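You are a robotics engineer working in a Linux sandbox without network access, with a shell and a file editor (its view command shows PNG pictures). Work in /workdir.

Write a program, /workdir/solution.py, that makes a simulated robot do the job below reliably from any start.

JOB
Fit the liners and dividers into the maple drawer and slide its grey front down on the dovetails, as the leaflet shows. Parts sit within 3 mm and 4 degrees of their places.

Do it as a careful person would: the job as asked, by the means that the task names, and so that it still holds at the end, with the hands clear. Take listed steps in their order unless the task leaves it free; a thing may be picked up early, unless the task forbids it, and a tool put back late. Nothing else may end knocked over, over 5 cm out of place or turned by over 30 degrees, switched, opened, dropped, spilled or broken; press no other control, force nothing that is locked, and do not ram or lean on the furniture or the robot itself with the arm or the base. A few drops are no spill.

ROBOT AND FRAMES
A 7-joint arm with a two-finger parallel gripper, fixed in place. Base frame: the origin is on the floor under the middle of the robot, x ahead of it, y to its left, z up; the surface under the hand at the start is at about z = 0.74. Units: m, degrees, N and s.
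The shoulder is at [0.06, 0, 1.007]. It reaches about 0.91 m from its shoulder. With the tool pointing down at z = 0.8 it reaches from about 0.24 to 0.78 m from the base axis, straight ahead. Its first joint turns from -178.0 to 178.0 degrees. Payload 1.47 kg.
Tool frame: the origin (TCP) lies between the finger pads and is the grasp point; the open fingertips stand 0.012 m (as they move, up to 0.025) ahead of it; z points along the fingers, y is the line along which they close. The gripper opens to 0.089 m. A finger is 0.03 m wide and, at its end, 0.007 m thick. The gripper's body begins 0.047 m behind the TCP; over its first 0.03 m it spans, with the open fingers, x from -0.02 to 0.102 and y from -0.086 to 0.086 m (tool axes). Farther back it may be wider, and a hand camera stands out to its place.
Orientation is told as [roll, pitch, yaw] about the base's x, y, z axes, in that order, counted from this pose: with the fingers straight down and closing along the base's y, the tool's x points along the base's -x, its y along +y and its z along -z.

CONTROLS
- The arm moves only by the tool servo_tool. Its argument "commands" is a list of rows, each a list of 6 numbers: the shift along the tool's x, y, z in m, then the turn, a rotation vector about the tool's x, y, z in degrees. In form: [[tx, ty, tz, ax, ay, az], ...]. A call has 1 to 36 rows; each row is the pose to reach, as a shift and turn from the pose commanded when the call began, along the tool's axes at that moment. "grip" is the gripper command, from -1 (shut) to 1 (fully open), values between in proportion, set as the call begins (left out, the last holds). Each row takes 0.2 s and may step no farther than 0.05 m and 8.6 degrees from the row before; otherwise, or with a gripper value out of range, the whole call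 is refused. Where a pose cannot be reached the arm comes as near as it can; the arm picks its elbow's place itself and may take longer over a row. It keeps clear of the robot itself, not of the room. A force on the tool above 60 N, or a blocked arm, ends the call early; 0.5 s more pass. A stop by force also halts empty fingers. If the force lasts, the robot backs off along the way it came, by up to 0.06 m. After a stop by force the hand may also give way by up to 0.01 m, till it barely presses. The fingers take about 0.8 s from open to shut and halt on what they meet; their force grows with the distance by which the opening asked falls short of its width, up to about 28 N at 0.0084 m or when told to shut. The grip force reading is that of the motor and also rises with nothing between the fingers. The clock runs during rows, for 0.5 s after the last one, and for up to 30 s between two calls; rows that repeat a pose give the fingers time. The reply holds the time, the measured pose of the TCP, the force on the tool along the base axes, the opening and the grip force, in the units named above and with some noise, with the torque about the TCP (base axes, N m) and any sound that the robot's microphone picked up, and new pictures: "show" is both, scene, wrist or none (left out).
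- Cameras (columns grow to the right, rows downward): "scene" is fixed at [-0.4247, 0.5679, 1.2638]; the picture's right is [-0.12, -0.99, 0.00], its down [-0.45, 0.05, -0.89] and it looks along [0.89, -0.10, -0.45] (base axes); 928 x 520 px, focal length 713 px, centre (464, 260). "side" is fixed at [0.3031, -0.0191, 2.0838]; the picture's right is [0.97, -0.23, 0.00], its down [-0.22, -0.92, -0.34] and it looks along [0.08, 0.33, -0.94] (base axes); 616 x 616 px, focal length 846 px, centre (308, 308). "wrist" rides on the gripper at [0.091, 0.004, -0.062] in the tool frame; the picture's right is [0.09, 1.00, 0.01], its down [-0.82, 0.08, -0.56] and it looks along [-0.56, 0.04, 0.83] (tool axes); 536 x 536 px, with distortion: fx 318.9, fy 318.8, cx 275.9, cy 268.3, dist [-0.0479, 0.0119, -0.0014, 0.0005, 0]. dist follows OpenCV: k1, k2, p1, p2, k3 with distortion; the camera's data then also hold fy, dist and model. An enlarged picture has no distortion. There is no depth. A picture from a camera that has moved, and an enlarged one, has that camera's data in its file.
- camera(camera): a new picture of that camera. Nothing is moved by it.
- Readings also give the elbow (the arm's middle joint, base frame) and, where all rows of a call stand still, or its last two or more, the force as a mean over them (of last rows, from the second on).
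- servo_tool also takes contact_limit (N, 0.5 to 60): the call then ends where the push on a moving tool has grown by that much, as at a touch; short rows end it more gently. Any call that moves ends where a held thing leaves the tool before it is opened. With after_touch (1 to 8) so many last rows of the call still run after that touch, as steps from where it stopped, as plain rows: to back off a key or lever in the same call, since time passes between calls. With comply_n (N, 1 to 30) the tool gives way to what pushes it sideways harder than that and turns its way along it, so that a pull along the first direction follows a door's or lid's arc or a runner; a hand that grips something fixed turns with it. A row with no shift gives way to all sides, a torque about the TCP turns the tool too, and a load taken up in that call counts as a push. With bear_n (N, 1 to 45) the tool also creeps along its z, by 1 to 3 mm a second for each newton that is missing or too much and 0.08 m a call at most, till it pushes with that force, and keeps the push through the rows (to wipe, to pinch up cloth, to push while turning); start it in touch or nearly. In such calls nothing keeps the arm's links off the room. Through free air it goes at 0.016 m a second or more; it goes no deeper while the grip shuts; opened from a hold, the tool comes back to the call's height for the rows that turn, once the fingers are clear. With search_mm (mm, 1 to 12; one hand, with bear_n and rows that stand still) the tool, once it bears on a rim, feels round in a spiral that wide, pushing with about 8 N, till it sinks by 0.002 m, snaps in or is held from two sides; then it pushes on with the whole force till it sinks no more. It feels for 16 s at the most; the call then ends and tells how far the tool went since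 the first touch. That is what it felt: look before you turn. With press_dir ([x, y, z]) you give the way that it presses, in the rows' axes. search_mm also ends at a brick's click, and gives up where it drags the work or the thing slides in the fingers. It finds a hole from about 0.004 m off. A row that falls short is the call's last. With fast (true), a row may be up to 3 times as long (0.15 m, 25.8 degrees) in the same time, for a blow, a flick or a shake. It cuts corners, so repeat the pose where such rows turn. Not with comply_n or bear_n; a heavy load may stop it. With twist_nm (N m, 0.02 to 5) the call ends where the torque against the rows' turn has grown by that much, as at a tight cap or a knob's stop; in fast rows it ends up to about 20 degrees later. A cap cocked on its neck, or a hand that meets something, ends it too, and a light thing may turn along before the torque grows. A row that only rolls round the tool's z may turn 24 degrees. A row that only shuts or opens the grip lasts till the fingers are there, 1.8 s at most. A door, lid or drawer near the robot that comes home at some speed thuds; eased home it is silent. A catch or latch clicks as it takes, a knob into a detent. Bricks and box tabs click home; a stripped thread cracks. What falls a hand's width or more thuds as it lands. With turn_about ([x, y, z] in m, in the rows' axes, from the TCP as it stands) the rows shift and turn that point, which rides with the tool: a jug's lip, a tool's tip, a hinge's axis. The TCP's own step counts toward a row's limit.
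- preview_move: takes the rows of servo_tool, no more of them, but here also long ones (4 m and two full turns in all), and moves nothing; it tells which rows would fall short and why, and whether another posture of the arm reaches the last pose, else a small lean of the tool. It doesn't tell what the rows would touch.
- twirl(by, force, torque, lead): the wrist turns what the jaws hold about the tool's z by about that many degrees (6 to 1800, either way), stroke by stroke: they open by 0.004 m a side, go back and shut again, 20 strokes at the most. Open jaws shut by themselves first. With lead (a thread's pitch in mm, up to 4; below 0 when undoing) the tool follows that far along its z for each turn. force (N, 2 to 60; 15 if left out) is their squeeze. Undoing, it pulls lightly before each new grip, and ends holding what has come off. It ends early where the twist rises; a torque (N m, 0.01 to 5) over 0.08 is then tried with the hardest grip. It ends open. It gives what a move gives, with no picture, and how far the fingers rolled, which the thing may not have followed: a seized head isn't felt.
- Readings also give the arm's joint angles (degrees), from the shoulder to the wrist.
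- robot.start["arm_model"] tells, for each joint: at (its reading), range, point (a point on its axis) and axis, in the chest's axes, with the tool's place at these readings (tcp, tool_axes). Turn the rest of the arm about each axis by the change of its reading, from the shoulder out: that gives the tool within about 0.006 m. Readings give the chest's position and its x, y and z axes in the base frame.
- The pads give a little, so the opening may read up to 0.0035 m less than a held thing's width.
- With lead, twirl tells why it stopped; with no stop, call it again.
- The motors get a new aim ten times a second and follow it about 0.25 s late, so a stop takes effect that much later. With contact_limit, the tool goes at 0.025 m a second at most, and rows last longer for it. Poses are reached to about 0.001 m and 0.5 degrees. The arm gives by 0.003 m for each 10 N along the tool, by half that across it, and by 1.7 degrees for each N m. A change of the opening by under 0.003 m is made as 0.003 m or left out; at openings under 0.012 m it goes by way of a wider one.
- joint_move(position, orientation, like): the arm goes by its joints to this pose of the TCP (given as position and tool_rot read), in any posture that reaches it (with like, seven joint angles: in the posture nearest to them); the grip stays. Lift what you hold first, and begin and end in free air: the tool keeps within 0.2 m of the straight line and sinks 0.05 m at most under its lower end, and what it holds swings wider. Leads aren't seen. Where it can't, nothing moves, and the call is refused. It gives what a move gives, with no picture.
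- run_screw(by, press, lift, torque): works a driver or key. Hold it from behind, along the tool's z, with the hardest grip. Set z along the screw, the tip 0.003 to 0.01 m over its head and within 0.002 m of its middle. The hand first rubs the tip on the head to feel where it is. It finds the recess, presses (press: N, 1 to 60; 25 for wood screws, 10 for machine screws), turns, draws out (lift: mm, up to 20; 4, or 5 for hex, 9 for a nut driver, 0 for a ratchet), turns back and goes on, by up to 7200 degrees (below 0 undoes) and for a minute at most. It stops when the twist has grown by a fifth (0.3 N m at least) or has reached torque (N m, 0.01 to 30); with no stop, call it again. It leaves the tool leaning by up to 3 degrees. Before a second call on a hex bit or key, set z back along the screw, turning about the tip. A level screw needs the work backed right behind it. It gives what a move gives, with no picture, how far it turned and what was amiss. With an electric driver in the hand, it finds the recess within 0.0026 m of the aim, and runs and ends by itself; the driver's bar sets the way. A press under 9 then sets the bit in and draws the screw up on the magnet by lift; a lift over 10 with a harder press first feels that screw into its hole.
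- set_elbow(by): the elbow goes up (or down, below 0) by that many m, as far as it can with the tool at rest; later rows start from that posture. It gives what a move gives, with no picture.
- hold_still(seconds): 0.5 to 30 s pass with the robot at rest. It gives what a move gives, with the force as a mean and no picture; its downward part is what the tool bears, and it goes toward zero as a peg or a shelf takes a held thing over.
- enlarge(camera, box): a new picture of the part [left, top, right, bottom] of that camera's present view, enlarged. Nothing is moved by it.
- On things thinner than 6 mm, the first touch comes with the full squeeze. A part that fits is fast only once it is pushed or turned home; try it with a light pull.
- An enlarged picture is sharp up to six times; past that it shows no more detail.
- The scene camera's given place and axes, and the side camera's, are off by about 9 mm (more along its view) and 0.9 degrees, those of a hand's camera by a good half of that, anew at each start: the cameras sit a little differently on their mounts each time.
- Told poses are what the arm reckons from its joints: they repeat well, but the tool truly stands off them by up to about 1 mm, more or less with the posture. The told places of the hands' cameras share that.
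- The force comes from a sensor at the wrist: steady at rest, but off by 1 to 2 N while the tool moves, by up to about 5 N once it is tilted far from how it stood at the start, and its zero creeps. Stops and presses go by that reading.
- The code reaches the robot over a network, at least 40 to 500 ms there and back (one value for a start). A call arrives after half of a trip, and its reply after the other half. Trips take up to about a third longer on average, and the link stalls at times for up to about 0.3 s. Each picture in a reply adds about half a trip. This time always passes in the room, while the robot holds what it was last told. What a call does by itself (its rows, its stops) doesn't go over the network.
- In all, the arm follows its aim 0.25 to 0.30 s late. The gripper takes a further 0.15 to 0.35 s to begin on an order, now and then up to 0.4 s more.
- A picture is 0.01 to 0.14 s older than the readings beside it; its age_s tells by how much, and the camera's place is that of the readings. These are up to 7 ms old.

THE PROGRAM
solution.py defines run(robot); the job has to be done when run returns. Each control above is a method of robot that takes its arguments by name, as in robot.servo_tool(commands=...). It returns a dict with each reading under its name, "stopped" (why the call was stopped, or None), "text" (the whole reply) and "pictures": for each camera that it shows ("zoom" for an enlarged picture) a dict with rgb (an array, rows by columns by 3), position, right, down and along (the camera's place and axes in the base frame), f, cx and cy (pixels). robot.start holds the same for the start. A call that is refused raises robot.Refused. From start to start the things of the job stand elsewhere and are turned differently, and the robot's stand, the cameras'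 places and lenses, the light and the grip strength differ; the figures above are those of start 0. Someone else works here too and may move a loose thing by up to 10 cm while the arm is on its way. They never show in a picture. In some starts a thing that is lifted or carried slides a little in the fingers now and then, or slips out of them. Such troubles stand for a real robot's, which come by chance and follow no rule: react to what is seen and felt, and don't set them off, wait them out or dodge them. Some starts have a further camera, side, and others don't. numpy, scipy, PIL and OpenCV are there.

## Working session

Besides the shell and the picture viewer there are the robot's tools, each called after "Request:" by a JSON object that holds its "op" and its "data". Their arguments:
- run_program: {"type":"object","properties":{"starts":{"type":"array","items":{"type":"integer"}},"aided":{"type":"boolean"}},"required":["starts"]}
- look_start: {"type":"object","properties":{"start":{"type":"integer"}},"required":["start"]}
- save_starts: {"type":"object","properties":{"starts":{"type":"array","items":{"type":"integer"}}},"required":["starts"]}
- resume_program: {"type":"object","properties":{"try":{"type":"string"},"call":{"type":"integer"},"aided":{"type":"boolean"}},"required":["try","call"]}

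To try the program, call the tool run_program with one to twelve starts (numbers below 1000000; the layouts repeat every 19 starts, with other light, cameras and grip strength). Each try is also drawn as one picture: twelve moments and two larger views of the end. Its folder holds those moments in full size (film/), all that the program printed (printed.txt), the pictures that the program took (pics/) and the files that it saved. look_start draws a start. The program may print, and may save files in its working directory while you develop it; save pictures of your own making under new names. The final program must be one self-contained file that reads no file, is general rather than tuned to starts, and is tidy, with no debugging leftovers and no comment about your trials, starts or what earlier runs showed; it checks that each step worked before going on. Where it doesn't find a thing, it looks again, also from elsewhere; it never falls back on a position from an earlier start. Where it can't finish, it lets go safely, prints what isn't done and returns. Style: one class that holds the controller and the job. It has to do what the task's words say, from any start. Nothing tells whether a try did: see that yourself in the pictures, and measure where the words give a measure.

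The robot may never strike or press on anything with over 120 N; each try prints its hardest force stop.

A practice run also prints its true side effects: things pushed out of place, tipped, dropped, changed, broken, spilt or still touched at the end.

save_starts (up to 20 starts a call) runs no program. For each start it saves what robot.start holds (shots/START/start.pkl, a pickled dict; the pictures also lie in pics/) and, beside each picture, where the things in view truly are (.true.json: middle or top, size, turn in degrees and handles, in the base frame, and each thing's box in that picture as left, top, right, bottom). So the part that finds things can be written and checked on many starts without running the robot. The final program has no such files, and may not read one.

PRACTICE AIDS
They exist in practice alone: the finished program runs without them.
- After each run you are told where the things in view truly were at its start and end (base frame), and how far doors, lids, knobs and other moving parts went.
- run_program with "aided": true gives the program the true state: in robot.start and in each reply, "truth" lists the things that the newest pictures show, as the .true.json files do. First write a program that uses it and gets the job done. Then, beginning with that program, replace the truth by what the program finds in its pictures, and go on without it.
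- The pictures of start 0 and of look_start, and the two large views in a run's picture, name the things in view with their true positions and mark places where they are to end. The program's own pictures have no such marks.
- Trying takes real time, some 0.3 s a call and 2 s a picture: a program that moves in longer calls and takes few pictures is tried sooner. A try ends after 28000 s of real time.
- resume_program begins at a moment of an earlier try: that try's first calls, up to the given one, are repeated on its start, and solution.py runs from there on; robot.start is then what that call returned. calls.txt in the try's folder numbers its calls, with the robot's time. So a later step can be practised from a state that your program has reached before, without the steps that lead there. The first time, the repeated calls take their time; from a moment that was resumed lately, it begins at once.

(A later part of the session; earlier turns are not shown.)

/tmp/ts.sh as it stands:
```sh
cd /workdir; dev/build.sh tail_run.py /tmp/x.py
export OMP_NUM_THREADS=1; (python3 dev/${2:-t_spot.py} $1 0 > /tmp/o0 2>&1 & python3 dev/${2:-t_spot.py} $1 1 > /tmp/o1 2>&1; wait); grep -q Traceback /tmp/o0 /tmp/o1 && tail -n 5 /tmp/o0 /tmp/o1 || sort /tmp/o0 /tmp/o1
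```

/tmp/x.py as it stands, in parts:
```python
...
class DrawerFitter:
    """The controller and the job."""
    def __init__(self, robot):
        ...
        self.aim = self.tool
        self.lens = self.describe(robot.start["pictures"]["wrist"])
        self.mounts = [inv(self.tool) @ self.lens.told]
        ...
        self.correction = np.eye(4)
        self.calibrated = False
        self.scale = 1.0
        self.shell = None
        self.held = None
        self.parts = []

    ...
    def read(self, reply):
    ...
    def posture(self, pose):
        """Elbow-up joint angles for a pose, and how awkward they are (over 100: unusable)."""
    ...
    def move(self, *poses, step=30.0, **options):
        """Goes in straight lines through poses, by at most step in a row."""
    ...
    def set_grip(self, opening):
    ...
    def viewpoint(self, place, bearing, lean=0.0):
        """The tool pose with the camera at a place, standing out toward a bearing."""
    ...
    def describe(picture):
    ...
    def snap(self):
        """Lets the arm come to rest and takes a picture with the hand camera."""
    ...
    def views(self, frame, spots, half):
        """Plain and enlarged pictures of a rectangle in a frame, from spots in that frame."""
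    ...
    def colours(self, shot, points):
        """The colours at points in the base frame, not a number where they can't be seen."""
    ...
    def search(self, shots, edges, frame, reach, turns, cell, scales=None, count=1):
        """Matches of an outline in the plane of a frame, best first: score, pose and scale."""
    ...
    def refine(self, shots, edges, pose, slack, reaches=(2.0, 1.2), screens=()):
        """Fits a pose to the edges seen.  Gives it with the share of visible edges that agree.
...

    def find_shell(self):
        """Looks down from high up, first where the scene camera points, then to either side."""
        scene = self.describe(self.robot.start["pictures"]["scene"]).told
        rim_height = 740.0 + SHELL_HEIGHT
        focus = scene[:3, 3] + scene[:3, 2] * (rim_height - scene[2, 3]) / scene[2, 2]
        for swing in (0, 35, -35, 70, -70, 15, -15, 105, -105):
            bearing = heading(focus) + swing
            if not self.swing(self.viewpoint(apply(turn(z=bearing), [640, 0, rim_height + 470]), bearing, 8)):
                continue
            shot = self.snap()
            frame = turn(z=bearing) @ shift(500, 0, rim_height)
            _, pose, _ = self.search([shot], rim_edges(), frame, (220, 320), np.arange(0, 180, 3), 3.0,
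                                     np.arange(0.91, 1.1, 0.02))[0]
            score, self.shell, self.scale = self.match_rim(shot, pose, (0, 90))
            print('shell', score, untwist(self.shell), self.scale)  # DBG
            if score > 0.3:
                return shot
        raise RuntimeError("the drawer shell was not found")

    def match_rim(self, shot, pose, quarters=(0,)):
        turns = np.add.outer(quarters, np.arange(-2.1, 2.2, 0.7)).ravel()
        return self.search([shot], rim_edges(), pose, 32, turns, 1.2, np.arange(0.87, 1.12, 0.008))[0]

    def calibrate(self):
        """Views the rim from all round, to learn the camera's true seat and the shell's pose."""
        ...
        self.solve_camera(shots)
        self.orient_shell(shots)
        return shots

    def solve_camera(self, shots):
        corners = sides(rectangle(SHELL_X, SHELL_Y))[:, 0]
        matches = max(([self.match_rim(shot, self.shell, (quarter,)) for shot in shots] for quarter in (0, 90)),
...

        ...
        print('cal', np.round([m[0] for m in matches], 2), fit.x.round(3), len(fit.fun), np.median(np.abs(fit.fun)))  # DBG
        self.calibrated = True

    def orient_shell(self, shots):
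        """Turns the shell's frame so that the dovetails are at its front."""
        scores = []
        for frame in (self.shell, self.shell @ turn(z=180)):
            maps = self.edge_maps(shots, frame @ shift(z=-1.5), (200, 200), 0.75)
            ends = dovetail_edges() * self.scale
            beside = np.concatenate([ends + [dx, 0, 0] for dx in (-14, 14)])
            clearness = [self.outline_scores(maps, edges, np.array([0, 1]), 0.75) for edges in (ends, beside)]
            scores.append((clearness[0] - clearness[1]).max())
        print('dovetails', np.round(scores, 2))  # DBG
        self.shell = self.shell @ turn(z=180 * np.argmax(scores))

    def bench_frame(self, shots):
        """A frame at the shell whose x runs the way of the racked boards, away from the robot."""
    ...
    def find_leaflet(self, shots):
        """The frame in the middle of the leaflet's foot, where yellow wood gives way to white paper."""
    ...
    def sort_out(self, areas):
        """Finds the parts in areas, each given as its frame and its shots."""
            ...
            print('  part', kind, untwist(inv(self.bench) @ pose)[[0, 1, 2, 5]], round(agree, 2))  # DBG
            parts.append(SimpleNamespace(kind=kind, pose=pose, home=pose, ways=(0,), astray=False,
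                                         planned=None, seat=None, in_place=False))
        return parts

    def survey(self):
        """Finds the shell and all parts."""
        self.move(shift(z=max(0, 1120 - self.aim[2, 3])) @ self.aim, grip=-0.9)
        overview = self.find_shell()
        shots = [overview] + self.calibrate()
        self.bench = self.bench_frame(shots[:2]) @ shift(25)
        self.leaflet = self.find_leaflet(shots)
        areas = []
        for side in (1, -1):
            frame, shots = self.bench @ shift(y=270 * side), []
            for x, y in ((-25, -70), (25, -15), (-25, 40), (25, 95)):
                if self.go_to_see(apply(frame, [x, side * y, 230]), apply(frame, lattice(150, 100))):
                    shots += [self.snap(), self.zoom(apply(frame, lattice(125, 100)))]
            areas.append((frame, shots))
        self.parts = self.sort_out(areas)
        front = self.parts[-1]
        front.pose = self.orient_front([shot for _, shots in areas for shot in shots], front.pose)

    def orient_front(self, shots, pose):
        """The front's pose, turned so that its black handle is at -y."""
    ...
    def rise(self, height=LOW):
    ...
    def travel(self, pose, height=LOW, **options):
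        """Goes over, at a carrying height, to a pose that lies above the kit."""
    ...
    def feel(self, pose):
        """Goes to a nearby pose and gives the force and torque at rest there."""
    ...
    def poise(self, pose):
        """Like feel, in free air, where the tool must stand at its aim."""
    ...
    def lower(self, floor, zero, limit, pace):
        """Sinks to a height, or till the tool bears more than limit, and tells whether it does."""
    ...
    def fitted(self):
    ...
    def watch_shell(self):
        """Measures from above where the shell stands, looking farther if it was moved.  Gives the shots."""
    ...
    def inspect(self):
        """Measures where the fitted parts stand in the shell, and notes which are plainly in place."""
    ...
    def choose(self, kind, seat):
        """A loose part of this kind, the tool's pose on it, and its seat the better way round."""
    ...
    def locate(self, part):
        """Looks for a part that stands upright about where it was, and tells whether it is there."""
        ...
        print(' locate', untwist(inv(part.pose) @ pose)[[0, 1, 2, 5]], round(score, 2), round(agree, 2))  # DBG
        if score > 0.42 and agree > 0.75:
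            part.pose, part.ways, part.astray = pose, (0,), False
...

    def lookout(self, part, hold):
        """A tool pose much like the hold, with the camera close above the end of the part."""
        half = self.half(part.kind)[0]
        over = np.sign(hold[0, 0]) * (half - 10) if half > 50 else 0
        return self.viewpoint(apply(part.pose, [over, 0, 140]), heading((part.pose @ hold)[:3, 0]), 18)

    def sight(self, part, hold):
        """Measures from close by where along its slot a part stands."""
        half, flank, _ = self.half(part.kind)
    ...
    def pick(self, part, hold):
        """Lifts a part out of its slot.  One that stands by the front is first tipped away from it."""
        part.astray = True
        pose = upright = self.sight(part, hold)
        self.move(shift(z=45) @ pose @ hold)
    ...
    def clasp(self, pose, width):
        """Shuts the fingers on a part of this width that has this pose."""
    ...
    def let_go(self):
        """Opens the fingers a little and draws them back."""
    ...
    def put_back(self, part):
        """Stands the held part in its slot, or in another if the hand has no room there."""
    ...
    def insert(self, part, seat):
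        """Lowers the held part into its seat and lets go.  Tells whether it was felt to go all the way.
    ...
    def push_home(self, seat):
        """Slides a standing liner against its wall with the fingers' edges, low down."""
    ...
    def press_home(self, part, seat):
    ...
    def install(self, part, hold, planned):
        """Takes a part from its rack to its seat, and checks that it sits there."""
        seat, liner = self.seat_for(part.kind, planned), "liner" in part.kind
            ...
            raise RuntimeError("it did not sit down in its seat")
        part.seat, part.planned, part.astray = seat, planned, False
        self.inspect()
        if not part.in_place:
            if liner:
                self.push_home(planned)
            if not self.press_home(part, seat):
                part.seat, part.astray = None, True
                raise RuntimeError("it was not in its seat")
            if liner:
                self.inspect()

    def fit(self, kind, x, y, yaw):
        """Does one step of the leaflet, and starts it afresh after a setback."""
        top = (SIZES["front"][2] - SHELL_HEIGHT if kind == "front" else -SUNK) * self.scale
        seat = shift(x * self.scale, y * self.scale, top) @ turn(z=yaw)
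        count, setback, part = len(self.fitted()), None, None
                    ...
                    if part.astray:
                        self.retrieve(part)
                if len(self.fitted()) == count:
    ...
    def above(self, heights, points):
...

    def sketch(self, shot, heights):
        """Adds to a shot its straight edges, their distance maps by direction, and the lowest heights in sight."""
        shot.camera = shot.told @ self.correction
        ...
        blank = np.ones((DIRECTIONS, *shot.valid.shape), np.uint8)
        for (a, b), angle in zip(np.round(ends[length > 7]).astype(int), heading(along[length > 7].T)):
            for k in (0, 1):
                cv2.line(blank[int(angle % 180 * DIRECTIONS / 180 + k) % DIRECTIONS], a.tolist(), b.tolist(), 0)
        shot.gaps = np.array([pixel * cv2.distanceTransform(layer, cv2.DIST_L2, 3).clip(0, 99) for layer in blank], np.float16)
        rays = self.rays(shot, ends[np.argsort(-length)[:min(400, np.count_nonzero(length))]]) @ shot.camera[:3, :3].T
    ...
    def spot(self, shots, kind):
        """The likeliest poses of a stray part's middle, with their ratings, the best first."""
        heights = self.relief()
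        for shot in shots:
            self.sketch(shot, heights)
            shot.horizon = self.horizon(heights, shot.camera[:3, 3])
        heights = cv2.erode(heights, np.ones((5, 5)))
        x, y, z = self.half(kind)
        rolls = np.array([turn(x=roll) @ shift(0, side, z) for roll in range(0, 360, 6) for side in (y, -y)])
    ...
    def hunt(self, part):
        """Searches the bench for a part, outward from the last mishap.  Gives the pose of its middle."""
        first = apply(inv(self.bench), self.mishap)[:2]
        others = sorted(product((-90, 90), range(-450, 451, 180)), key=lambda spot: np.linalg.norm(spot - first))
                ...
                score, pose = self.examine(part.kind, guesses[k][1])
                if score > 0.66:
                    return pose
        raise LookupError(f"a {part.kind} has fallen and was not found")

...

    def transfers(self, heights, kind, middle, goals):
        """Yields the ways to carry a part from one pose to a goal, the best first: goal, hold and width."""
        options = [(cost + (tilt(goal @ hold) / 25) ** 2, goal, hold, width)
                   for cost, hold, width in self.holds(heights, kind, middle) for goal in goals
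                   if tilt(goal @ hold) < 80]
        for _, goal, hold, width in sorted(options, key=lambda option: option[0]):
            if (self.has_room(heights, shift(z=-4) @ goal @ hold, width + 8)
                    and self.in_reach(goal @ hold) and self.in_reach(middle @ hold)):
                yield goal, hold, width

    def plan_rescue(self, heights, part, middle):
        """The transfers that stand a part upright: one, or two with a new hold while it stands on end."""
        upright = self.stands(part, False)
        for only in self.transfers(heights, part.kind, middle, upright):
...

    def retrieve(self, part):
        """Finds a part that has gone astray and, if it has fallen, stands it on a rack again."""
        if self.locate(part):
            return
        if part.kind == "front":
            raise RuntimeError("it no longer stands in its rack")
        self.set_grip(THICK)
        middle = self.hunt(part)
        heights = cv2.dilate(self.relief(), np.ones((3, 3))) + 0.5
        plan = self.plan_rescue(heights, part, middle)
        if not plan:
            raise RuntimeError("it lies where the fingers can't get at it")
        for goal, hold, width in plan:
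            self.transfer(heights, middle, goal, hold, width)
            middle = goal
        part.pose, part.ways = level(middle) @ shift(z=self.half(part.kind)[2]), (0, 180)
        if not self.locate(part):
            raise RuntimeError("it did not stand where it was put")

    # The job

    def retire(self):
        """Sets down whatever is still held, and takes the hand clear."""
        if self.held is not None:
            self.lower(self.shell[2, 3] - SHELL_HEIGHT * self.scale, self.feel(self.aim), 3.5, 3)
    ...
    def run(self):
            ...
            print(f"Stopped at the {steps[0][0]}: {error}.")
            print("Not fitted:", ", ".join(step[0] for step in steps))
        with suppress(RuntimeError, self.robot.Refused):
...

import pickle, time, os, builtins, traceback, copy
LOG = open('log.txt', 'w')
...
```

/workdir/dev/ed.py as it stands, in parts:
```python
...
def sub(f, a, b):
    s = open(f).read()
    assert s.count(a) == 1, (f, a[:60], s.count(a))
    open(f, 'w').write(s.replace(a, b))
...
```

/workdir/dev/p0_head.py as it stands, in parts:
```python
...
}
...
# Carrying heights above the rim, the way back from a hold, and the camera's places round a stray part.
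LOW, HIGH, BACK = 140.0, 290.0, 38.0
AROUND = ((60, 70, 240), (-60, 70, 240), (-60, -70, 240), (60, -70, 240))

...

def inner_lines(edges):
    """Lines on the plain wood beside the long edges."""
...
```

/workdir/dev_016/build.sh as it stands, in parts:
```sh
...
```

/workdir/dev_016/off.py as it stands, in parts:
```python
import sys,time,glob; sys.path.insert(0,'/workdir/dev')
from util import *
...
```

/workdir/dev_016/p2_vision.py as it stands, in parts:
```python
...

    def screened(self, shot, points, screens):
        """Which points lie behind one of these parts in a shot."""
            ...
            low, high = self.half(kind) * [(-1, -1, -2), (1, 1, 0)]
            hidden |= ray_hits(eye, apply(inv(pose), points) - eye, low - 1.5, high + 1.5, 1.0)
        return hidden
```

```bash
cd /workdir/dev && sed -i 's/^    assert s.count(a) == 1, (f, a\[:60\], s.count(a))/    if s.count(a) != 1: return print("FAILED", f, a[:60], s.count(a))/' ed.py && cat > /tmp/e1.py <<'EOF'
import sys; sys.path.insert(0, '.')
from ed import *
sub('p1_motion.py', '''        self.shell = None
        self.held = None
''', '''        self.shell = self.bench = self.leaflet = None
        self.held = self.width = self.last_seen = None
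''')
sub('p1_motion.py', '''            self.held = None
''', '''            self.held, self.last_seen = None, self.tool
''')
method('p3_survey.py', 'find_shell', '''
    def find_shell(self):
        """Looks down from high up, first where the scene camera points, then to either side.  Gives the shots."""
        scene = self.describe(self.robot.start["pictures"]["scene"]).told
        rim_height = 740.0 + SHELL_HEIGHT
        focus = scene[:3, 3] + scene[:3, 2] * (rim_height - scene[2, 3]) / scene[2, 2]
        for swing in (0, 35, -35, 70, -70, 15, -15, 105, -105):
            bearing = heading(focus) + swing
            if not self.swing(self.viewpoint(apply(turn(z=bearing), [640, 0, rim_height + 470]), bearing, 8)):
                continue
            shot = self.snap()
            frame = turn(z=bearing) @ shift(500, 0, rim_height)
            _, pose, _ = self.search([shot], rim_edges(), frame, (220, 320), np.arange(0, 180, 3), 3.0,
                                     np.arange(0.91, 1.1, 0.02))[0]
            score, self.shell, self.scale = self.match_rim(shot, pose, (0, 90))
            print('shell', score, untwist(self.shell), self.scale)  # DBG
            if score > 0.3:
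                shots = self.circle_shell()
                if len(shots) > 3 and self.calibrate(shots):
                    return [shot] + shots
        raise LookupError("the drawer shell was not found")
''')
method('p3_survey.py', 'calibrate', '''
    def circle_shell(self):
        """Pictures of the rim from all round."""
        centre, shots = self.shell[:3, 3], []
        for side, out, across, height, lean in CIRCLE:
            bearing = heading(centre) + side
            pose = self.viewpoint(centre + apply(turn(z=bearing), [out, across, height]), bearing, lean)
            if self.swing(pose):
                shots.append(self.snap())
        return shots
''')
sub('p0_head.py', 'AROUND = (', '''CIRCLE = ((0, 90, 0, 440, 5), (125, 90, 0, 290, 0), (85, 10, 0, 290, 30), (45, 95, 20, 270, 0),
          (0, 60, 0, 210, 12), (-45, 95, -20, 270, 0), (-85, 10, 0, 290, 30), (-125, 90, 0, 290, 0))
AROUND = (''')
sub('p3_survey.py', '''    def solve_camera(self, shots):
''', '''    def calibrate(self, shots):
        """Fits the camera's true seat, the shell's pose and the scale to the rim.  Tells whether they fit."""
''')
sub('p3_survey.py', '''        self.calibrated = True
''', '''        agree = self.refine(shots, rim_edges(), self.shell, (1, 1, 0, 0, 0, 0.5))[1]
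        print('agree', agree)  # DBG
        self.calibrated = agree > 0.7
        if not self.calibrated:
            self.correction = np.eye(4)
        return self.calibrated
''')
method('p3_survey.py', 'orient_shell', '''
    def orient_shell(self, shots):
        """The shell's pose, turned so that the dovetails with their shaded inner flanks are at its front."""
        points = self.scale * np.array([[[(side * (SHELL_X - WALL / 2 - inward), -SHELL_Y - out, -1.5)
                                          for out in (2, 3, 4)] for inward in (0, 6.3)] for side in (1, -1)])

        def shade(frame):
            light = np.log([self.colours(shot, apply(frame, points)).mean(axis=(2, 3)) + 20 for shot in shots])
            print('dovetails', np.nanmedian(light[..., 0] - light[..., 1]))  # DBG
            return np.nanmedian(np.append(light[..., 0] - light[..., 1], 0))
        return max((self.shell, self.shell @ turn(z=180)), key=shade)
''')
sub('p3_survey.py', '''ways=(0,), astray=False,
                                         planned=None, seat=None, in_place=False))''', '''ways=(0,), astray=agree < 0.8,
                                         step=None, planned=None, seat=None, in_place=False))''')
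method('p3_survey.py', 'survey', '''
    def survey(self):
        """Finds the shell and all parts.  If a part is in doubt, the racks are viewed from other places, too."""
        self.move(shift(z=max(0, 1120 - self.aim[2, 3])) @ self.aim, grip=-0.9)
        shots = self.find_shell()
        self.shell = self.orient_shell(shots[1:])
        self.bench = self.last_seen = self.bench_frame(shots[:2]) @ shift(25)
        self.leaflet = self.find_leaflet(shots)
        areas = [(self.bench @ shift(y=270 * side), []) for side in (1, -1)]
        for x, height in ((25, 230), (-50, 280)):
            for (frame, shots), side in zip(areas, (1, -1)):
                spots = np.array([(-x, -70, height), (x, -15, height), (-x, 40, height), (x, 95, height)])
                shots += self.views(frame, spots * (1, side, 1), (130, 100))
            self.parts = self.sort_out(areas)
            if not any(part.astray for part in self.parts):
                break
        front = self.parts[-1]
        front.pose = self.orient_front([shot for _, shots in areas for shot in shots], front.pose)
''')

sub('p4_job.py', 'if score > 0.42 and agree > 0.75:', 'if score + agree > 1.3:')
method('p4_job.py', 'lookout', '''
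    def lookout(self, part, hold):
        """A tool pose much like the hold, with the camera close above the end of the part."""
        half = self.half(part.kind)[0]
        place = apply(part.pose, [np.sign(hold[0, 0]) * (half - 10) if half > 50 else 0, 0, 140])
        poses = [self.viewpoint(place, heading((part.pose @ hold)[:3, 0]), lean) for lean in (18, 12, 6)]
        return min(poses, key=lambda pose: self.posture(pose)[1] - tilt(pose))
''')
sub('p4_job.py', '''        part.astray = True
        pose = upright''', '''        part.astray, self.last_seen = True, part.pose
        pose = upright''')
sub('p4_job.py', '''        self.held = None
        self.set_grip(self.opening + 6)''', '''        self.held, self.last_seen = None, self.tool
        self.set_grip(self.opening + 6)''')
sub('p4_job.py', '''        part.seat, part.planned, part.astray = seat, planned, False
        self.inspect()
        if not part.in_place:
            if liner:
                self.push_home(planned)
            if not self.press_home(part, seat):
                part.seat, part.astray = None, True
                raise RuntimeError("it was not in its seat")
            if liner:
                self.inspect()
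''', '''        part.seat, part.planned, part.astray = seat, planned, False

    def confirm(self, parts):
        """Checks that these parts sit in their places: by sight, and where that leaves doubt, by touch."""
        self.inspect()
        for part in [part for part in parts if not part.in_place]:
            liner = "liner" in part.kind
            if liner:
                self.push_home(part.planned)
            if not self.press_home(part, part.planned):
                part.seat, part.astray, self.last_seen = None, True, self.tool
                raise RuntimeError(f"a {part.kind} was not in its seat")
            if liner:
                self.inspect()
''')
sub('p4_job.py', '"""Takes a part from its rack to its seat, and checks that it sits there."""', '"""Takes a part from its rack to its seat."""')
method('p4_job.py', 'fit', '')

sub('p5_stray.py', '''    def sketch(self, shot, heights):
        """Adds to a shot its straight edges, their distance maps by direction, and the lowest heights in sight."""''', '''    def sketch(self, shot, known):
        """Adds to a shot its straight edges and, less the known ones, their distance maps by direction."""''')
sub('p5_stray.py', '''        for (a, b), angle in zip(np.round(ends[length > 7]).astype(int), heading(along[length > 7].T)):
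            for k in (0, 1):
                cv2.line(blank[int(angle % 180 * DIRECTIONS / 180 + k) % DIRECTIONS], a.tolist(), b.tolist(), 0)
''', '''        for lines, ink, width in ((ends[length > 7], 0, 1), (pixels(shot, apply(inv(shot.camera), known)), 1, 3)):
            for (a, b), k in product(lines, (0, 1)):
                layer = blank[int(heading(b - a) % 180 * DIRECTIONS / 180 + k) % DIRECTIONS]
                cv2.line(layer, *np.round([a, b]).astype(int).tolist(), ink, width)
''')
sub('p5_stray.py', '''        heights = self.relief()
        for shot in shots:
            self.sketch(shot, heights)
''', '''        heights = self.relief()
        known = [(self.shell, rim_edges())] + [(self.place(part), outline(part.kind))
                                               for part in self.parts if not part.astray]
        for shot in shots:
            self.sketch(shot, np.concatenate([apply(pose, chop(edges, 50, 0) * self.scale) for pose, edges in known]))
''')
sub('p5_stray.py', 'first = apply(inv(self.bench), self.mishap)[:2]', 'first = (inv(self.bench) @ self.last_seen)[:2, 3]')
sub('p5_stray.py', '''                if score > 0.66:
                    return pose''', '''                if score > 0.66:
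                    self.last_seen = pose
                    return pose''')
method('p5_stray.py', 'stands', '''
    def stands(self, part):
        """Poses of a part's middle on the racks: upright ones, ones on its end, and flat ones."""
        x, y, z = self.half(part.kind)
        short = part.kind == "short divider"
        posts, post_height = ((0,), 0) if short else ((-62, 62), POST)
        upright = [shift(z=z) @ turn(x=tip) for tip in ((0,) if part.kind in NOTCHES else (0, 180))]
        on_end = [shift(post * self.scale, 0, x) @ turn(y=tip) for post in posts for tip in (90, -90)]
        flat = [shift(z=y + post_height * self.scale) @ turn(x=tip) for tip in (90, -90)]
        floors = [slot @ turn(z=way) for slot in self.free_slots(part)[:4]
                  for way in range(0, 360, 45 if short else 180)]
        return [[floor @ pose for floor in floors for pose in poses] for poses in (upright, on_end, flat)]
''')
method('p5_stray.py', 'transfers', '''
    def transfers(self, heights, kind, middle, goals):
        """Yields the goals to which a part can be carried, the easiest first, each with a hold and its width."""
        options = [(cost + (tilt(goal @ hold) / 25) ** 2, k, hold, width)
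                   for cost, hold, width in self.holds(heights, kind, middle) for k, goal in enumerate(goals)
                   if tilt(goal @ hold) < 80]
        served = set()
        for _, k, hold, width in sorted(options, key=lambda option: option[0]):
            if (k not in served and self.has_room(heights, shift(z=-4) @ goals[k] @ hold, width + 8)
                    and self.in_reach(goals[k] @ hold) and self.in_reach(middle @ hold)):
                served.add(k)
                yield goals[k], hold, width
''')
method('p5_stray.py', 'plan_rescue', '''
    def plans(self, heights, kind, middle, stages):
        """Yields lists of transfers that take a part to a goal of each stage in turn."""
        for first in islice(self.transfers(heights, kind, middle, stages[0]), 12):
            for rest in self.plans(heights, kind, first[0], stages[1:]) if stages[1:] else [[]]:
                yield [first] + rest

    def plan_rescue(self, heights, part, middle):
        """The fewest transfers that stand a part upright, if there are any."""
        upright, on_end, flat = self.stands(part)
        routes = [upright], [on_end, upright], [flat, upright], [flat, on_end, upright]
        return next((plan for stages in routes for plan in self.plans(heights, part.kind, middle, stages)), None)

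    def nudge(self, heights, kind, middle, attempt):
        """Presses the shut fingers on a part that they can't get round, and draws it toward open ground."""
        wood = apply(middle, list(product(*(np.linspace(-h, h, int(h)) for h in self.half(kind)))))
        slopes = cv2.GaussianBlur(heights, (0, 0), 20 / MAP_CELL)
        ways = sorted((turn(z=way) for way in range(0, 360, 30)),
                      key=lambda way: -self.above(slopes, wood + NUDGE * way[:3, 0]).mean())
        for way, out, roll in product(ways[attempt:], range(0, 36, 2), (0, 180, 90, 270)):
            tool = shift(*middle[:3, 3]) @ way @ shift(out) @ turn(z=roll) @ TOOL_DOWN
            x, y, z = apply(inv(tool), wood).T
            under, draw = z[(np.abs(x) < 11) & (np.abs(y) < 3)], shift(*(NUDGE * way[:3, 0]))
            tool = tool @ shift(z=under.min(initial=99) + 2 - FINGERTIP)
            if all(self.has_room(heights, pose, 0) and self.in_reach(pose) for pose in (tool, draw @ tool)):
                break
        else:
            raise RuntimeError(f"a {kind} lies where the fingers can't get at it")
        print(' nudge', round(heading((inv(self.bench) @ way)[:3, 0])), out, roll, 'call', self.robot.n)  # DBG
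        self.travel(shift(z=40) @ tool, HIGH, grip=-0.97)
        if self.lower(tool[2, 3] - 5, self.poise(self.aim), 2, 1.5):
            self.move(draw @ self.aim, step=3, rest=0, bear_n=4, contact_limit=10)
            self.aim = self.tool
        self.move(shift(z=50) @ self.aim)
''')
method('p5_stray.py', 'retrieve', '''
    def retrieve(self, part):
        """Finds a part that has gone astray and, if it has fallen, stands it on a rack again."""
        if self.locate(part):
            return
        if part.kind == "front":
            raise RuntimeError("the front does not stand in its rack")
        self.set_grip(THICK)
        heights = cv2.dilate(self.relief(), np.ones((3, 3))) + 0.5
        for attempt in range(4):
            middle = self.hunt(part)
            plan = self.plan_rescue(heights, part, middle)
            if plan:
                break
            self.nudge(heights, part.kind, middle, attempt)
        else:
            raise RuntimeError(f"a {part.kind} lies where the fingers can't get round it")
        for goal, hold, width in plan:
            self.transfer(heights, middle, goal, hold, width)
            middle = goal
        part.pose, part.ways = level(middle) @ shift(z=self.half(part.kind)[2]), (0, 180)
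        if not self.locate(part):
            raise RuntimeError("it did not stand where it was put")
''')
sub('p0_head.py', 'LOW, HIGH, BACK = 140.0, 290.0, 38.0', 'LOW, HIGH, BACK, NUDGE = 140.0, 290.0, 38.0, 25.0')
s = open('p5_stray.py').read(); open('p5_stray.py', 'w').write(s[:s.index('    # The job')])
sub('spy.py', 'import pickle,', 'import sys, pickle,')
EOF
python3 /tmp/e1.py; cat > p6_run.py <<'EOF'
    # The job

    def planned_seat(self, step):
        """The pose in the shell's frame that a step of the leaflet gives its part."""
        kind, x, y, yaw = step
        top = SIZES["front"][2] - SHELL_HEIGHT if kind == "front" else -SUNK
        return shift(*(self.scale * np.array([x, y, top]))) @ turn(z=yaw)

    def steps_left(self):
        return [step for step in STEPS if all(part.step != step for part in self.fitted())]

    def clearance(self, pose, edges):
        """How far an outline at this pose stays from the boards' racks and from the leaflet."""
        points = apply(pose, chop(edges, 5, 0)[:, 0] * self.scale)
        plate = self.scale * np.array(RACK_BLOCKS["board"][0])[[1, 3]]
        gaps = [(np.abs(apply(inv(self.slot(part)), points)[:, :2]) - plate).max(axis=1).min()
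                for part in self.parts if part.kind in BOARDS]
        return min(*gaps, 4 - apply(inv(self.leaflet), points)[:, 0].max())

    def make_room(self):
        """Slides the empty shell a little, by one of its walls, if the front would come down on a rack."""
        front = self.planned_seat(STEPS[-1])
        print('room', self.clearance(self.shell @ front, outline("front")))  # DBG
        if self.clearance(self.shell @ front, outline("front")) > 4:
            return

        def merit(offset):
            shell = self.shell @ offset
            gap = min(self.clearance(shell @ front, outline("front")), self.clearance(shell, rim_edges()) + 3, 8)
            return 5 * gap - np.linalg.norm(untwist(offset) * (1, 1, 1, 3, 3, 3))

        offset = max((shift(x, y) @ turn(z=yaw / 2) for x, y, yaw in product(range(-20, 21, 4), repeat=3)), key=merit)
        heights = cv2.dilate(self.relief(), np.ones((3, 3)))
        holds = [turn(z=side) @ shift(0, (wall - WALL / 2) * self.scale) @ turn(z=way) @ TOOL_DOWN
                 for side, wall in zip(range(0, 360, 90), 2 * (SHELL_Y, SHELL_X)) for way in (0, 180)]
        tool = min((self.shell @ hold for hold in holds),
                   key=lambda pose: self.posture(pose)[1] + 1000 * (not self.has_room(heights, pose, WALL + 10)))
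        print(' slide', untwist(offset), untwist(inv(self.bench) @ tool)[:3])  # DBG
        self.travel(shift(z=45) @ tool, grip=grip(WALL + 10))
        self.lower(tool[2, 3], self.poise(self.aim), 2, 3)
        self.clasp(self.shell, WALL * self.scale)
        self.shell = self.shell @ offset
        self.move(self.shell @ inv(self.held), step=1, rest=0, contact_limit=12)
        print(' slid', self.reply['stopped'], self.wrench)  # DBG
        self.let_go()
        self.watch_shell()

    def assemble(self):
        """Works through the leaflet.  After a setback, it puts things in order and starts the step afresh."""
        setbacks, part = 0, None
        while steps := self.steps_left():
            try:
                if self.held is not None:
                    self.put_back(part)
                if setbacks:
                    self.inspect()
                for part in self.parts:
                    if part.astray:
                        self.retrieve(part)
                if not self.fitted():
                    self.make_room()
                part, hold, planned = self.choose(steps[0][0], self.planned_seat(steps[0]))
                part.step = steps[0]
                self.install(part, hold, planned)
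                self.confirm([part] if steps[1:] else self.parts)
                setbacks = 0
            except RuntimeError:
                print(' SETBACK', sys.exc_info()[1], apply(inv(self.bench), self.tool[:3, 3]), self.reply['time'], 'call', self.robot.n)  # DBG
                setbacks += 1
                if setbacks == 8:
                    raise

    def retire(self):
        """Sets down whatever is still held, and takes the hand clear."""
        if self.held is not None:
            self.lower(self.shell[2, 3] - SHELL_HEIGHT * self.scale, self.feel(self.aim), 3.5, 3)
            self.let_go()
        if self.shell is not None:
            self.rise()

    def run(self):
        try:
            self.survey()
            self.assemble()
        except (RuntimeError, LookupError, self.robot.Refused) as error:
            print(traceback.format_exc()[-600:])  # DBG
            print(f"Stopped: {error}.")
            print("Not fitted:", ", ".join(step[0] for step in self.steps_left()))
        with suppress(RuntimeError, self.robot.Refused):
            self.retire()
EOF
cat > hunts.py <<'EOF'
"""extracts every hunt/examine view set of runs into /workdir/hunts"""
import sys,os; sys.path.insert(0,'/workdir/dev')
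from off import *
os.makedirs('/workdir/hunts',exist_ok=True)
for run in sys.argv[1:]:
    st,L=load2(run); groups=[]; truths={}
    for n,(t,c,k,r,s) in enumerate(L):
        if r and r.get('pictures') and 'hunt' in t:
            kind='near' if 'examine' in t else 'far'
            if not groups or groups[-1][0]!=kind or len(groups[-1][1])==8 or n-groups[-1][1][-1]>8: groups.append((kind,[]))
            groups[-1][1].append(n)
    for kind,ns in groups:
        j=at(st,L,ns[0]); i=[p.astray for p in j.parts].index(True); p=j.parts[i]
        known=[j.place(q)[:3,3]-[0,0,24] for q in j.parts if q.kind==p.kind and q is not p]
        T=[t for n in range(ns[0],len(L)) if L[n][3] for t in L[n][3].get('truth',[]) if p.kind in t['name'] and min([np.linalg.norm(1000*np.array(t['centre'])-q) for q in known]+[99])>12]
        S=[pic(st,L,n) for n in ns]
        for s in S: s.image=s.image.astype(np.float16)
        s0=dict(st); s0['pictures']={'wrist':st['pictures']['wrist']}
        pickle.dump(dict(start=s0,state=L[ns[0]][4],i=i,truth=T[0] if T else None,shots=S,kind=kind),open(f'/workdir/hunts/{run[:3]}_{run[9:]}_{ns[-1]+1:04d}_{kind}.pkl','wb'))
    del L
EOF
cat >> off.py <<'EOF'
def hunt(name):
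    D=pickle.load(open(f'/workdir/hunts/{name}.pkl','rb')); j=DrawerFitter(SimpleNamespace(start=D['start'])); vars(j).update(D['state']); j.robot.n=0
    for s in D['shots']: s.image=s.image.astype(np.float32)
    return j,j.parts[D['i']],D,D['shots'] if D['kind']=='far' else D['shots'][1::2]
HUNTS=sorted(f.split('/')[-1][:-4] for f in glob.glob('/workdir/hunts/*.pkl'))
EOF
cat > t_hunt.py <<'EOF'
import sys,re; sys.path.insert(0,'/workdir/dev')
from off import *
for f in [h for h in HUNTS if re.search(sys.argv[1],h)][int(sys.argv[2])::2]:
    j,p,D,S=hunt(f); t=D['truth'] or dict(centre=[0,0,0],tilt=-1); c=np.array(t['centre'])*1000; t0=time.time()
    G=j.spot(S,p.kind)
    err=[np.linalg.norm(g[1][:3,3]-c) for g in G]
    good=[(round(g[0],2),round(e,1),round(np.degrees(np.arccos(abs(g[1][2,2]))))) for g,e in zip(G,err) if e<6]; bad=[(round(g[0],2),*(inv(j.bench)@g[1])[:3,3].round()) for g,e in zip(G,err) if e>=6]
    print(f,p.kind[:5],'tilt',t['tilt'],'good',*np.ravel(good[:1]),len(good),'bad',*np.ravel(bad[:1]),flush=True)
EOF
./build.sh tail_run.py /tmp/x.py; python3 hunts.py 016_start3 016_start4; bash /tmp/ts.sh . t_hunt.py
```

```text
016_3_0137_far side  tilt 0 good 0.58 1.8 2.0 2 bad 0.68 -15.0 101.0 -18.0
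016_3_0149_near side  tilt 0 good 0.61 4.4 13.0 2 bad 0.73 -12.0 100.0 -19.0
016_3_0560_far short tilt 79 good 0.67 1.0 78.0 17 bad 0.5 -74.0 -142.0 9.0
016_3_0572_near short tilt 79 good 0.91 1.3 80.0 22 bad 0.47 50.0 -130.0 38.0
016_4_0318_far short tilt 90 good 0.67 2.0 89.0 5 bad 0.58 138.0 -242.0 -43.0
016_4_0331_near short tilt 90 good 0 bad 0.63 51.0 -71.0 -35.0
016_4_0343_near short tilt 90 good 0 bad 0.69 46.0 -9.0 -34.0
016_4_0366_far short tilt 90 good 0 bad 0.47 -137.0 -113.0 -31.0
016_4_0378_near short tilt 90 good 0 bad 0.69 51.0 -66.0 -30.0
016_4_0401_far short tilt 90 good 0 bad 0.79 100.0 -16.0 -26.0
016_4_0414_near short tilt 90 good 0 bad 0.63 37.0 84.0 -24.0
016_4_0447_far short tilt 90 good 0 bad 0.6 39.0 83.0 -39.0
016_4_0459_near short tilt 90 good 0 bad 0.64 42.0 49.0 -33.0
016_4_0471_near short tilt 90 good 0 bad 0.66 47.0 -30.0 -31.0
016_4_0483_far short tilt 90 good 0 bad 0.51 193.0 12.0 4.0
016_4_0496_near short tilt 90 good 0 bad 0.61 -12.0 42.0 -12.0
016_4_0508_near short tilt 90 good 0 bad 0.71 39.0 92.0 -23.0
016_4_0520_far short tilt 90 good 0 bad 0.52 -43.0 142.0 -21.0
016_4_0533_near short tilt 90 good 0 bad 0.66 43.0 27.0 -35.0
016_4_0545_near short tilt 90 good 0 bad 0.67 41.0 22.0 -11.0
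016_4_0557_far short tilt 90 good 0.71 0.2 89.0 7 bad 0.7 203.0 -174.0 -4.0
016_4_0570_near short tilt 90 good 0.88 0.7 90.0 18 bad 0.45 177.0 -246.0 -24.0
016_4_0594_far short tilt 90 good 0.7 0.7 89.0 14 bad 0.42 118.0 -297.0 -49.0
016_4_0606_near short tilt 90 good 0.88 0.6 89.0 15 bad 0.46 183.0 -194.0 -25.0
```

```bash
cd /workdir/dev && cat > /tmp/e1.py <<'EOF'
import sys; sys.path.insert(0, '.')
from ed import *
sub('p5_stray.py', '''        known = [(self.shell, rim_edges())] + [(self.place(part), outline(part.kind))
                                               for part in self.parts if not part.astray]
        for shot in shots:
            self.sketch(shot, np.concatenate([apply(pose, chop(edges, 50, 0) * self.scale) for pose, edges in known]))
''', '''        for shot in shots:
            self.sketch(shot, self.known_edges(shot))
''')
sub('p5_stray.py', '''    def sketch(self''', '''    def known_edges(self, shot):
        """The pieces of edge that the shell and the parts whose places are known may show in a shot."""
        parts = [(part.kind, self.place(part)) for part in self.parts if not part.astray]
        bodies = [(self.shell, prism(rim_edges(), HEIGHT + SUNK))]
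        bodies += [(pose, prism(outline(kind), SIZES[kind][2])) for kind, pose in parts]
        pieces = np.concatenate([apply(pose, chop(edges, 16, 0) * self.scale) for pose, edges in bodies])
        return pieces[~self.screened(shot, pieces.mean(axis=1), parts, -1)]

    def sketch(self''')
sub('p2_vision.py', 'def screened(self, shot, points, screens):', 'def screened(self, shot, points, screens, spare=1.5):')
sub('p2_vision.py', 'low - 1.5, high + 1.5, 1.0)', 'low - spare, high + spare, 1.0)')
sub('p0_head.py', '''def inner_lines(''', '''def prism(edges, height):
    """All edges of a body that has this outline on top."""
    foot = edges - (0, 0, height)
    return np.concatenate([edges, foot, np.stack([edges[:, 0], foot[:, 0]], axis=1)])


def inner_lines(''')
EOF
python3 /tmp/e1.py; bash /tmp/ts.sh . t_hunt.py;  bash /tmp/ts.sh near | cut -c1-62 | paste - -
```

```text
016_3_0137_far side  tilt 0 good 0.56 1.3 2.0 3 bad 0.61 -16.0 101.0 -18.0
016_3_0149_near side  tilt 0 good 0.59 4.5 13.0 2 bad 0.68 -13.0 100.0 -19.0
016_3_0560_far short tilt 79 good 0.67 1.0 78.0 17 bad 0.43 -48.0 -271.0 -7.0
016_3_0572_near short tilt 79 good 0.91 1.3 80.0 22 bad 0.49 50.0 -129.0 40.0
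016_4_0318_far short tilt 90 good 0.67 2.2 89.0 5 bad 0.58 138.0 -242.0 -43.0
016_4_0331_near short tilt 90 good 0 bad 0.6 56.0 -80.0 -26.0
016_4_0343_near short tilt 90 good 0 bad 0.58 46.0 42.0 -37.0
016_4_0366_far short tilt 90 good 0 bad 0.48 -137.0 -106.0 -29.0
016_4_0378_near short tilt 90 good 0 bad 0.6 52.0 -66.0 -32.0
016_4_0401_far short tilt 90 good 0 bad 0.79 99.0 11.0 -23.0
016_4_0414_near short tilt 90 good 0 bad 0.58 41.0 93.0 -23.0
016_4_0447_far short tilt 90 good 0 bad 0.44 188.0 14.0 7.0
016_4_0459_near short tilt 90 good 0 bad 0.59 41.0 92.0 -21.0
016_4_0471_near short tilt 90 good 0 bad 0.57 44.0 43.0 -17.0
016_4_0483_far short tilt 90 good 0 bad 0.51 193.0 12.0 4.0
016_4_0496_near short tilt 90 good 0 bad 0.54 48.0 -7.0 -29.0
016_4_0508_near short tilt 90 good 0 bad 0.62 40.0 92.0 -22.0
016_4_0520_far short tilt 90 good 0 bad 0.46 -40.0 141.0 -19.0
016_4_0533_near short tilt 90 good 0 bad 0.53 5.0 19.0 -19.0
016_4_0545_near short tilt 90 good 0 bad 0.6 34.0 -90.0 -10.0
016_4_0557_far short tilt 90 good 0.71 0.2 89.0 7 bad 0.7 203.0 -174.0 -4.0
016_4_0570_near short tilt 90 good 0.88 0.7 90.0 18 bad 0.45 177.0 -246.0 -24.0
016_4_0594_far short tilt 90 good 0.7 0.7 89.0 15 bad 0.42 118.0 -297.0 -49.0
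016_4_0606_near short tilt 90 good 0.88 0.6 89.0 15 bad 0.46 183.0 -194.0 -25.0
013_21_0 short 0 tilt 0 OK  good 0.72 2.3 0.0 12 bad 0.47 16.0	013_24_0 long  0 tilt 25 OK  good 0.91 1.1 26.0 16 bad 0.53 9.
014_19_0 long  0 tilt 90 OK  good 0.72 2.0 90.0 12 bad 0.63 48	014_19_1 cross 1 tilt 55 OK  good 0.75 1.3 54.0 20 bad 0.41 7.
014_19_2 short 2 tilt 90 OK  good 0.78 3.4 88.0 18 bad 0.58 8.	014_22_0 long  0 tilt 3 OK  good 0.7 0.8 3.0 12 bad 0.49 45.0 
014_22_1 cross 1 tilt 49 OK  good 0.87 0.5 48.0 21 bad 0.55 8.	014_22_2 short 2 tilt 90 OK  good 0.88 0.7 90.0 13 bad 0.41 26
014_25_0 short 0 tilt 90 OK  good 0.82 1.3 90.0 13 bad 0.45 60	014_26_0 side  0 tilt 139 OK  good 0.82 0.8 41.0 14 bad 0.44 5
014_27_0 long  0 tilt 90 OK  good 0.81 1.6 89.0 15 bad 0.53 55	014_27_1 cross 1 tilt 78 OK  good 0.73 1.5 77.0 14 bad 0.5 55.
014_27_2 short 2 tilt 0 OK  good 0.67 2.2 0.0 14 bad 0.6 6.0 4	014_28_0 cross 0 tilt 4 OK  good 0.72 2.5 5.0 13 bad 0.36 16.0
014_28_1 short 1 tilt 90 OK  good 0.79 4.3 88.0 12 bad 0.4 28.	014_30_0 long  0 tilt 90 OK  good 0.62 0.6 79.0 8 bad 0.46 137
014_30_1 cross 1 tilt 80 OK  good 0.73 1.6 79.0 11 bad 0.48 46	014_30_2 short 2 tilt 66 OK  good 0.91 0.8 66.0 21 bad 0.48 55
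014_35_0 long  0 tilt 0 OK  good 0.82 1.3 1.0 18 bad 0.46 7.0 	014_35_1 cross 1 tilt 0 OK  good 0.73 2.1 1.0 10 bad 0.47 18.0
014_35_2 short 2 tilt 82 OK  good 0.89 1.9 82.0 19 bad 0.53 46	014_36_0 long  0 tilt 100 OK  good 0.88 0.7 80.0 11 bad 0.44 5
014_36_1 cross 1 tilt 90 OK  good 0.81 1.5 88.0 14 bad 0.41 59	014_36_2 short 2 tilt 91 BAD good 0 bad 0.39 56.0 4.1s
014_37_0 side  0 tilt 0 OK  good 0.69 1.7 1.0 14 bad 0.47 49.0	014_8_0 short 0 tilt 90 OK  good 0.89 1.6 90.0 14 bad 0.49 9.0
014_9_0 short 0 tilt 0 BAD good 0 bad 0.62 24.0 4.4s	
```

```bash
cd /workdir && cat > dev/v_hunt.py <<'EOF'
import sys; sys.path.insert(0,'/workdir/dev')
from off import *
ims=[]
for f in sys.argv[1:]:
    j,p,D,S=hunt(f)
    G=j.spot(S,p.kind); print(f,G[0][0],untwist(inv(j.bench)@G[0][1]))
    for s in D['shots'][1::2]: ims.append(draw(j,s,[(apply(g[1],wire_frame(p.kind)*j.scale),(255,0,0)) for g in G[:1]],1))
mont(ims,'/tmp/a.png',4,380)
EOF
python3 dev/v_hunt.py 016_4_0508_near 016_4_0401_far 016_3_0149_near
```

```text
016_4_0508_near 0.6221841737000641 [ 40.37  91.5  -21.76 -28.83  84.61 -22.67]
016_4_0401_far 0.7866603990871165 [ 98.75  11.17 -22.96  67.57 -70.29  76.38]
016_3_0149_near 0.6823925110991985 [ -12.7   100.49  -19.35 -161.7     9.24   -3.21]
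```

View /tmp/a.png

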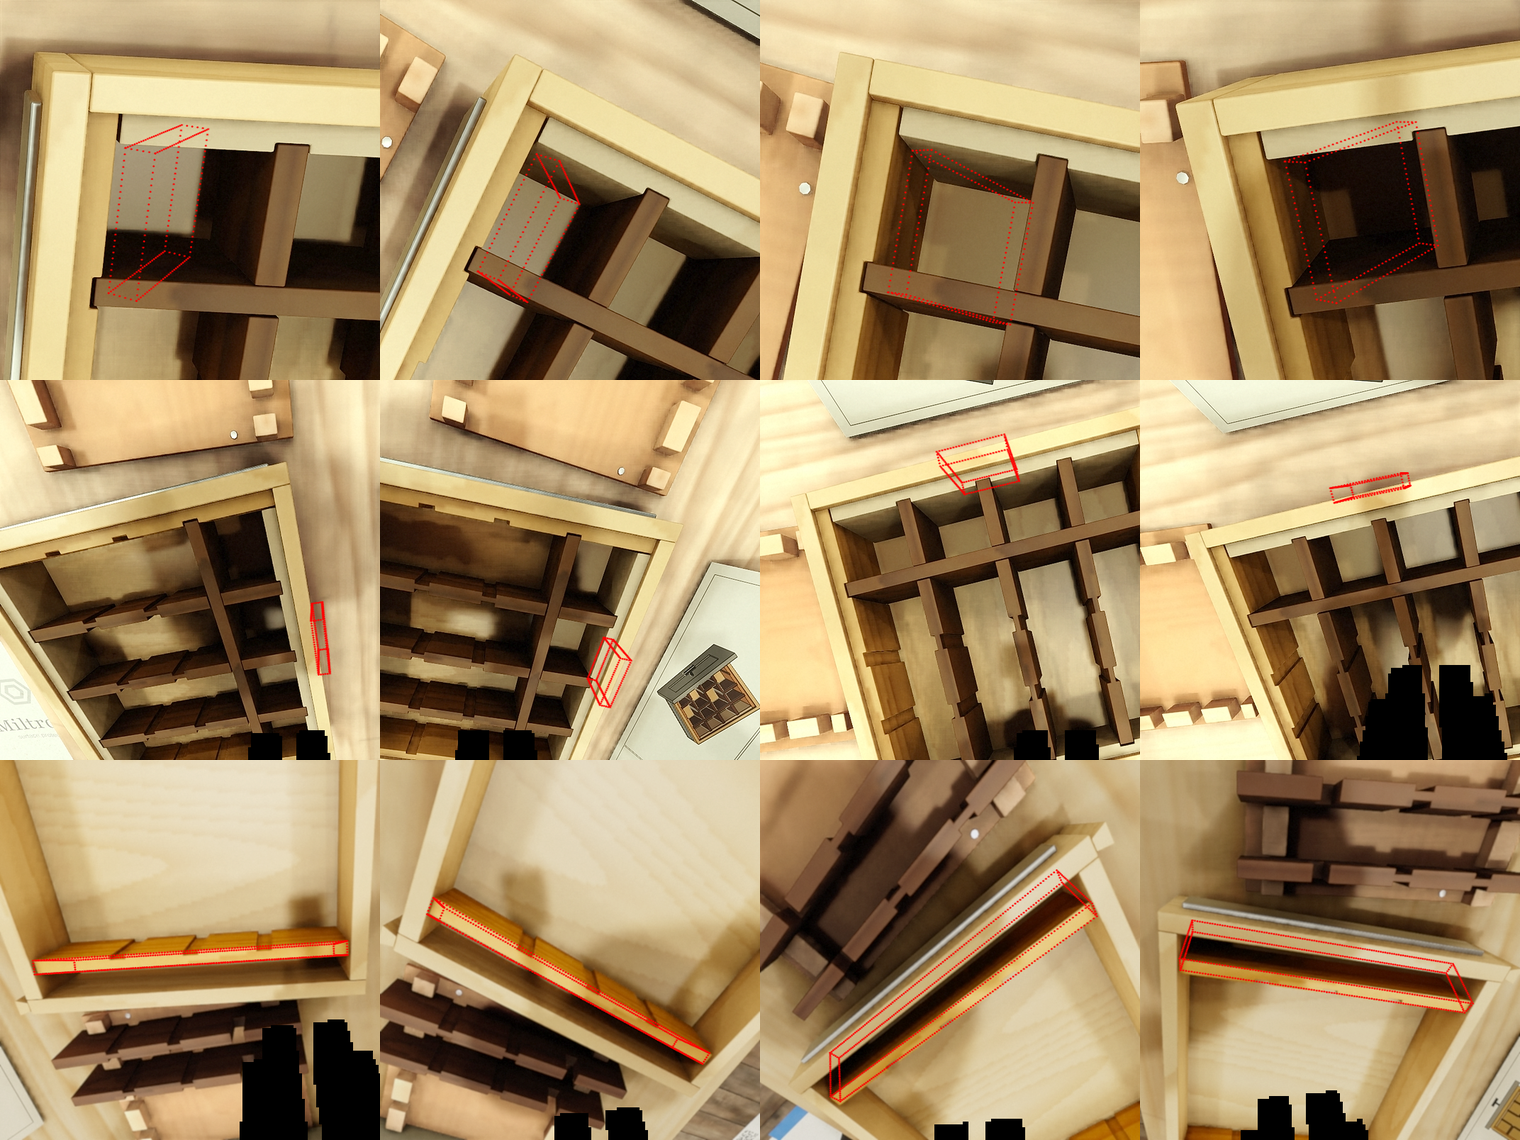

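```bash
cd /workdir && cat > /tmp/c7.py <<'EOF'
import sys; sys.path.insert(0,'/workdir/dev')
from off import *
ims=[]
for f in sys.argv[1:]:
    j,p,D,S=hunt(f); self=j; kind=p.kind
    G=j.spot(S,p.kind); pose=G[0][1]
    pieces, half = wire_frame(kind) * self.scale, self.half(kind)
    rims = np.transpose([way * pieces[..., axis].mean(axis=1) > half[axis] - 0.01 for axis, way in product((0, 2), (1, -1))]); rims = rims / rims.sum(axis=0)
    for s in [S]+[[s] for s in S]:
        total, count, points = self.evidence(s, kind, pose[None], pieces, 0.8)
        print(total@rims,count@rims, s[0].gaps.min(axis=(1,2)).max(), s[0].gaps.max(axis=(1,2)).min())
EOF
python3 /tmp/c7.py 016_4_0508_near 016_4_0401_far
```

```text
[[0.09 0.18 0.04 0.  ]] [[0.09 0.32 0.05 0.  ]] 0.0 20.16
[[0.12 0.   0.   0.  ]] [[0.12 0.22 0.   0.  ]] 0.0 20.16
[[0.25 0.08 0.06 0.  ]] [[0.25 0.22 0.1  0.  ]] 0.0 28.56
[[0.   0.39 0.09 0.  ]] [[0.   0.47 0.1  0.  ]] 0.0 23.06
[[0.   0.24 0.   0.  ]] [[0.   0.35 0.   0.  ]] 0.0 20.69
[[0.18 0.12 0.2  0.06]] [[0.29 0.12 0.2  0.07]] 0.0 79.8
[[0.15 0.5  0.4  0.25]] [[0.15 0.5  0.4  0.26]] 0.0 79.8
[[0.09 0.48 0.4  0.25]] [[0.15 0.5  0.4  0.26]] 0.0 50.4
[[0.28 0.   0.   0.  ]] [[0.38 0.   0.   0.  ]] 0.0 79.9
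[[0.31 0.   0.   0.  ]] [[0.38 0.   0.   0.  ]] 0.0 50.97
[[0.25 0.   0.   0.  ]] [[0.25 0.   0.   0.  ]] 0.0 80.06
[[0.19 0.   0.   0.  ]] [[0.25 0.   0.   0.  ]] 0.0 48.0
[[0.12 0.   0.4  0.  ]] [[0.38 0.   0.4  0.  ]] 0.0 79.94
[[0.07 0.   0.4  0.  ]] [[0.38 0.   0.4  0.  ]] 0.0 47.28
```

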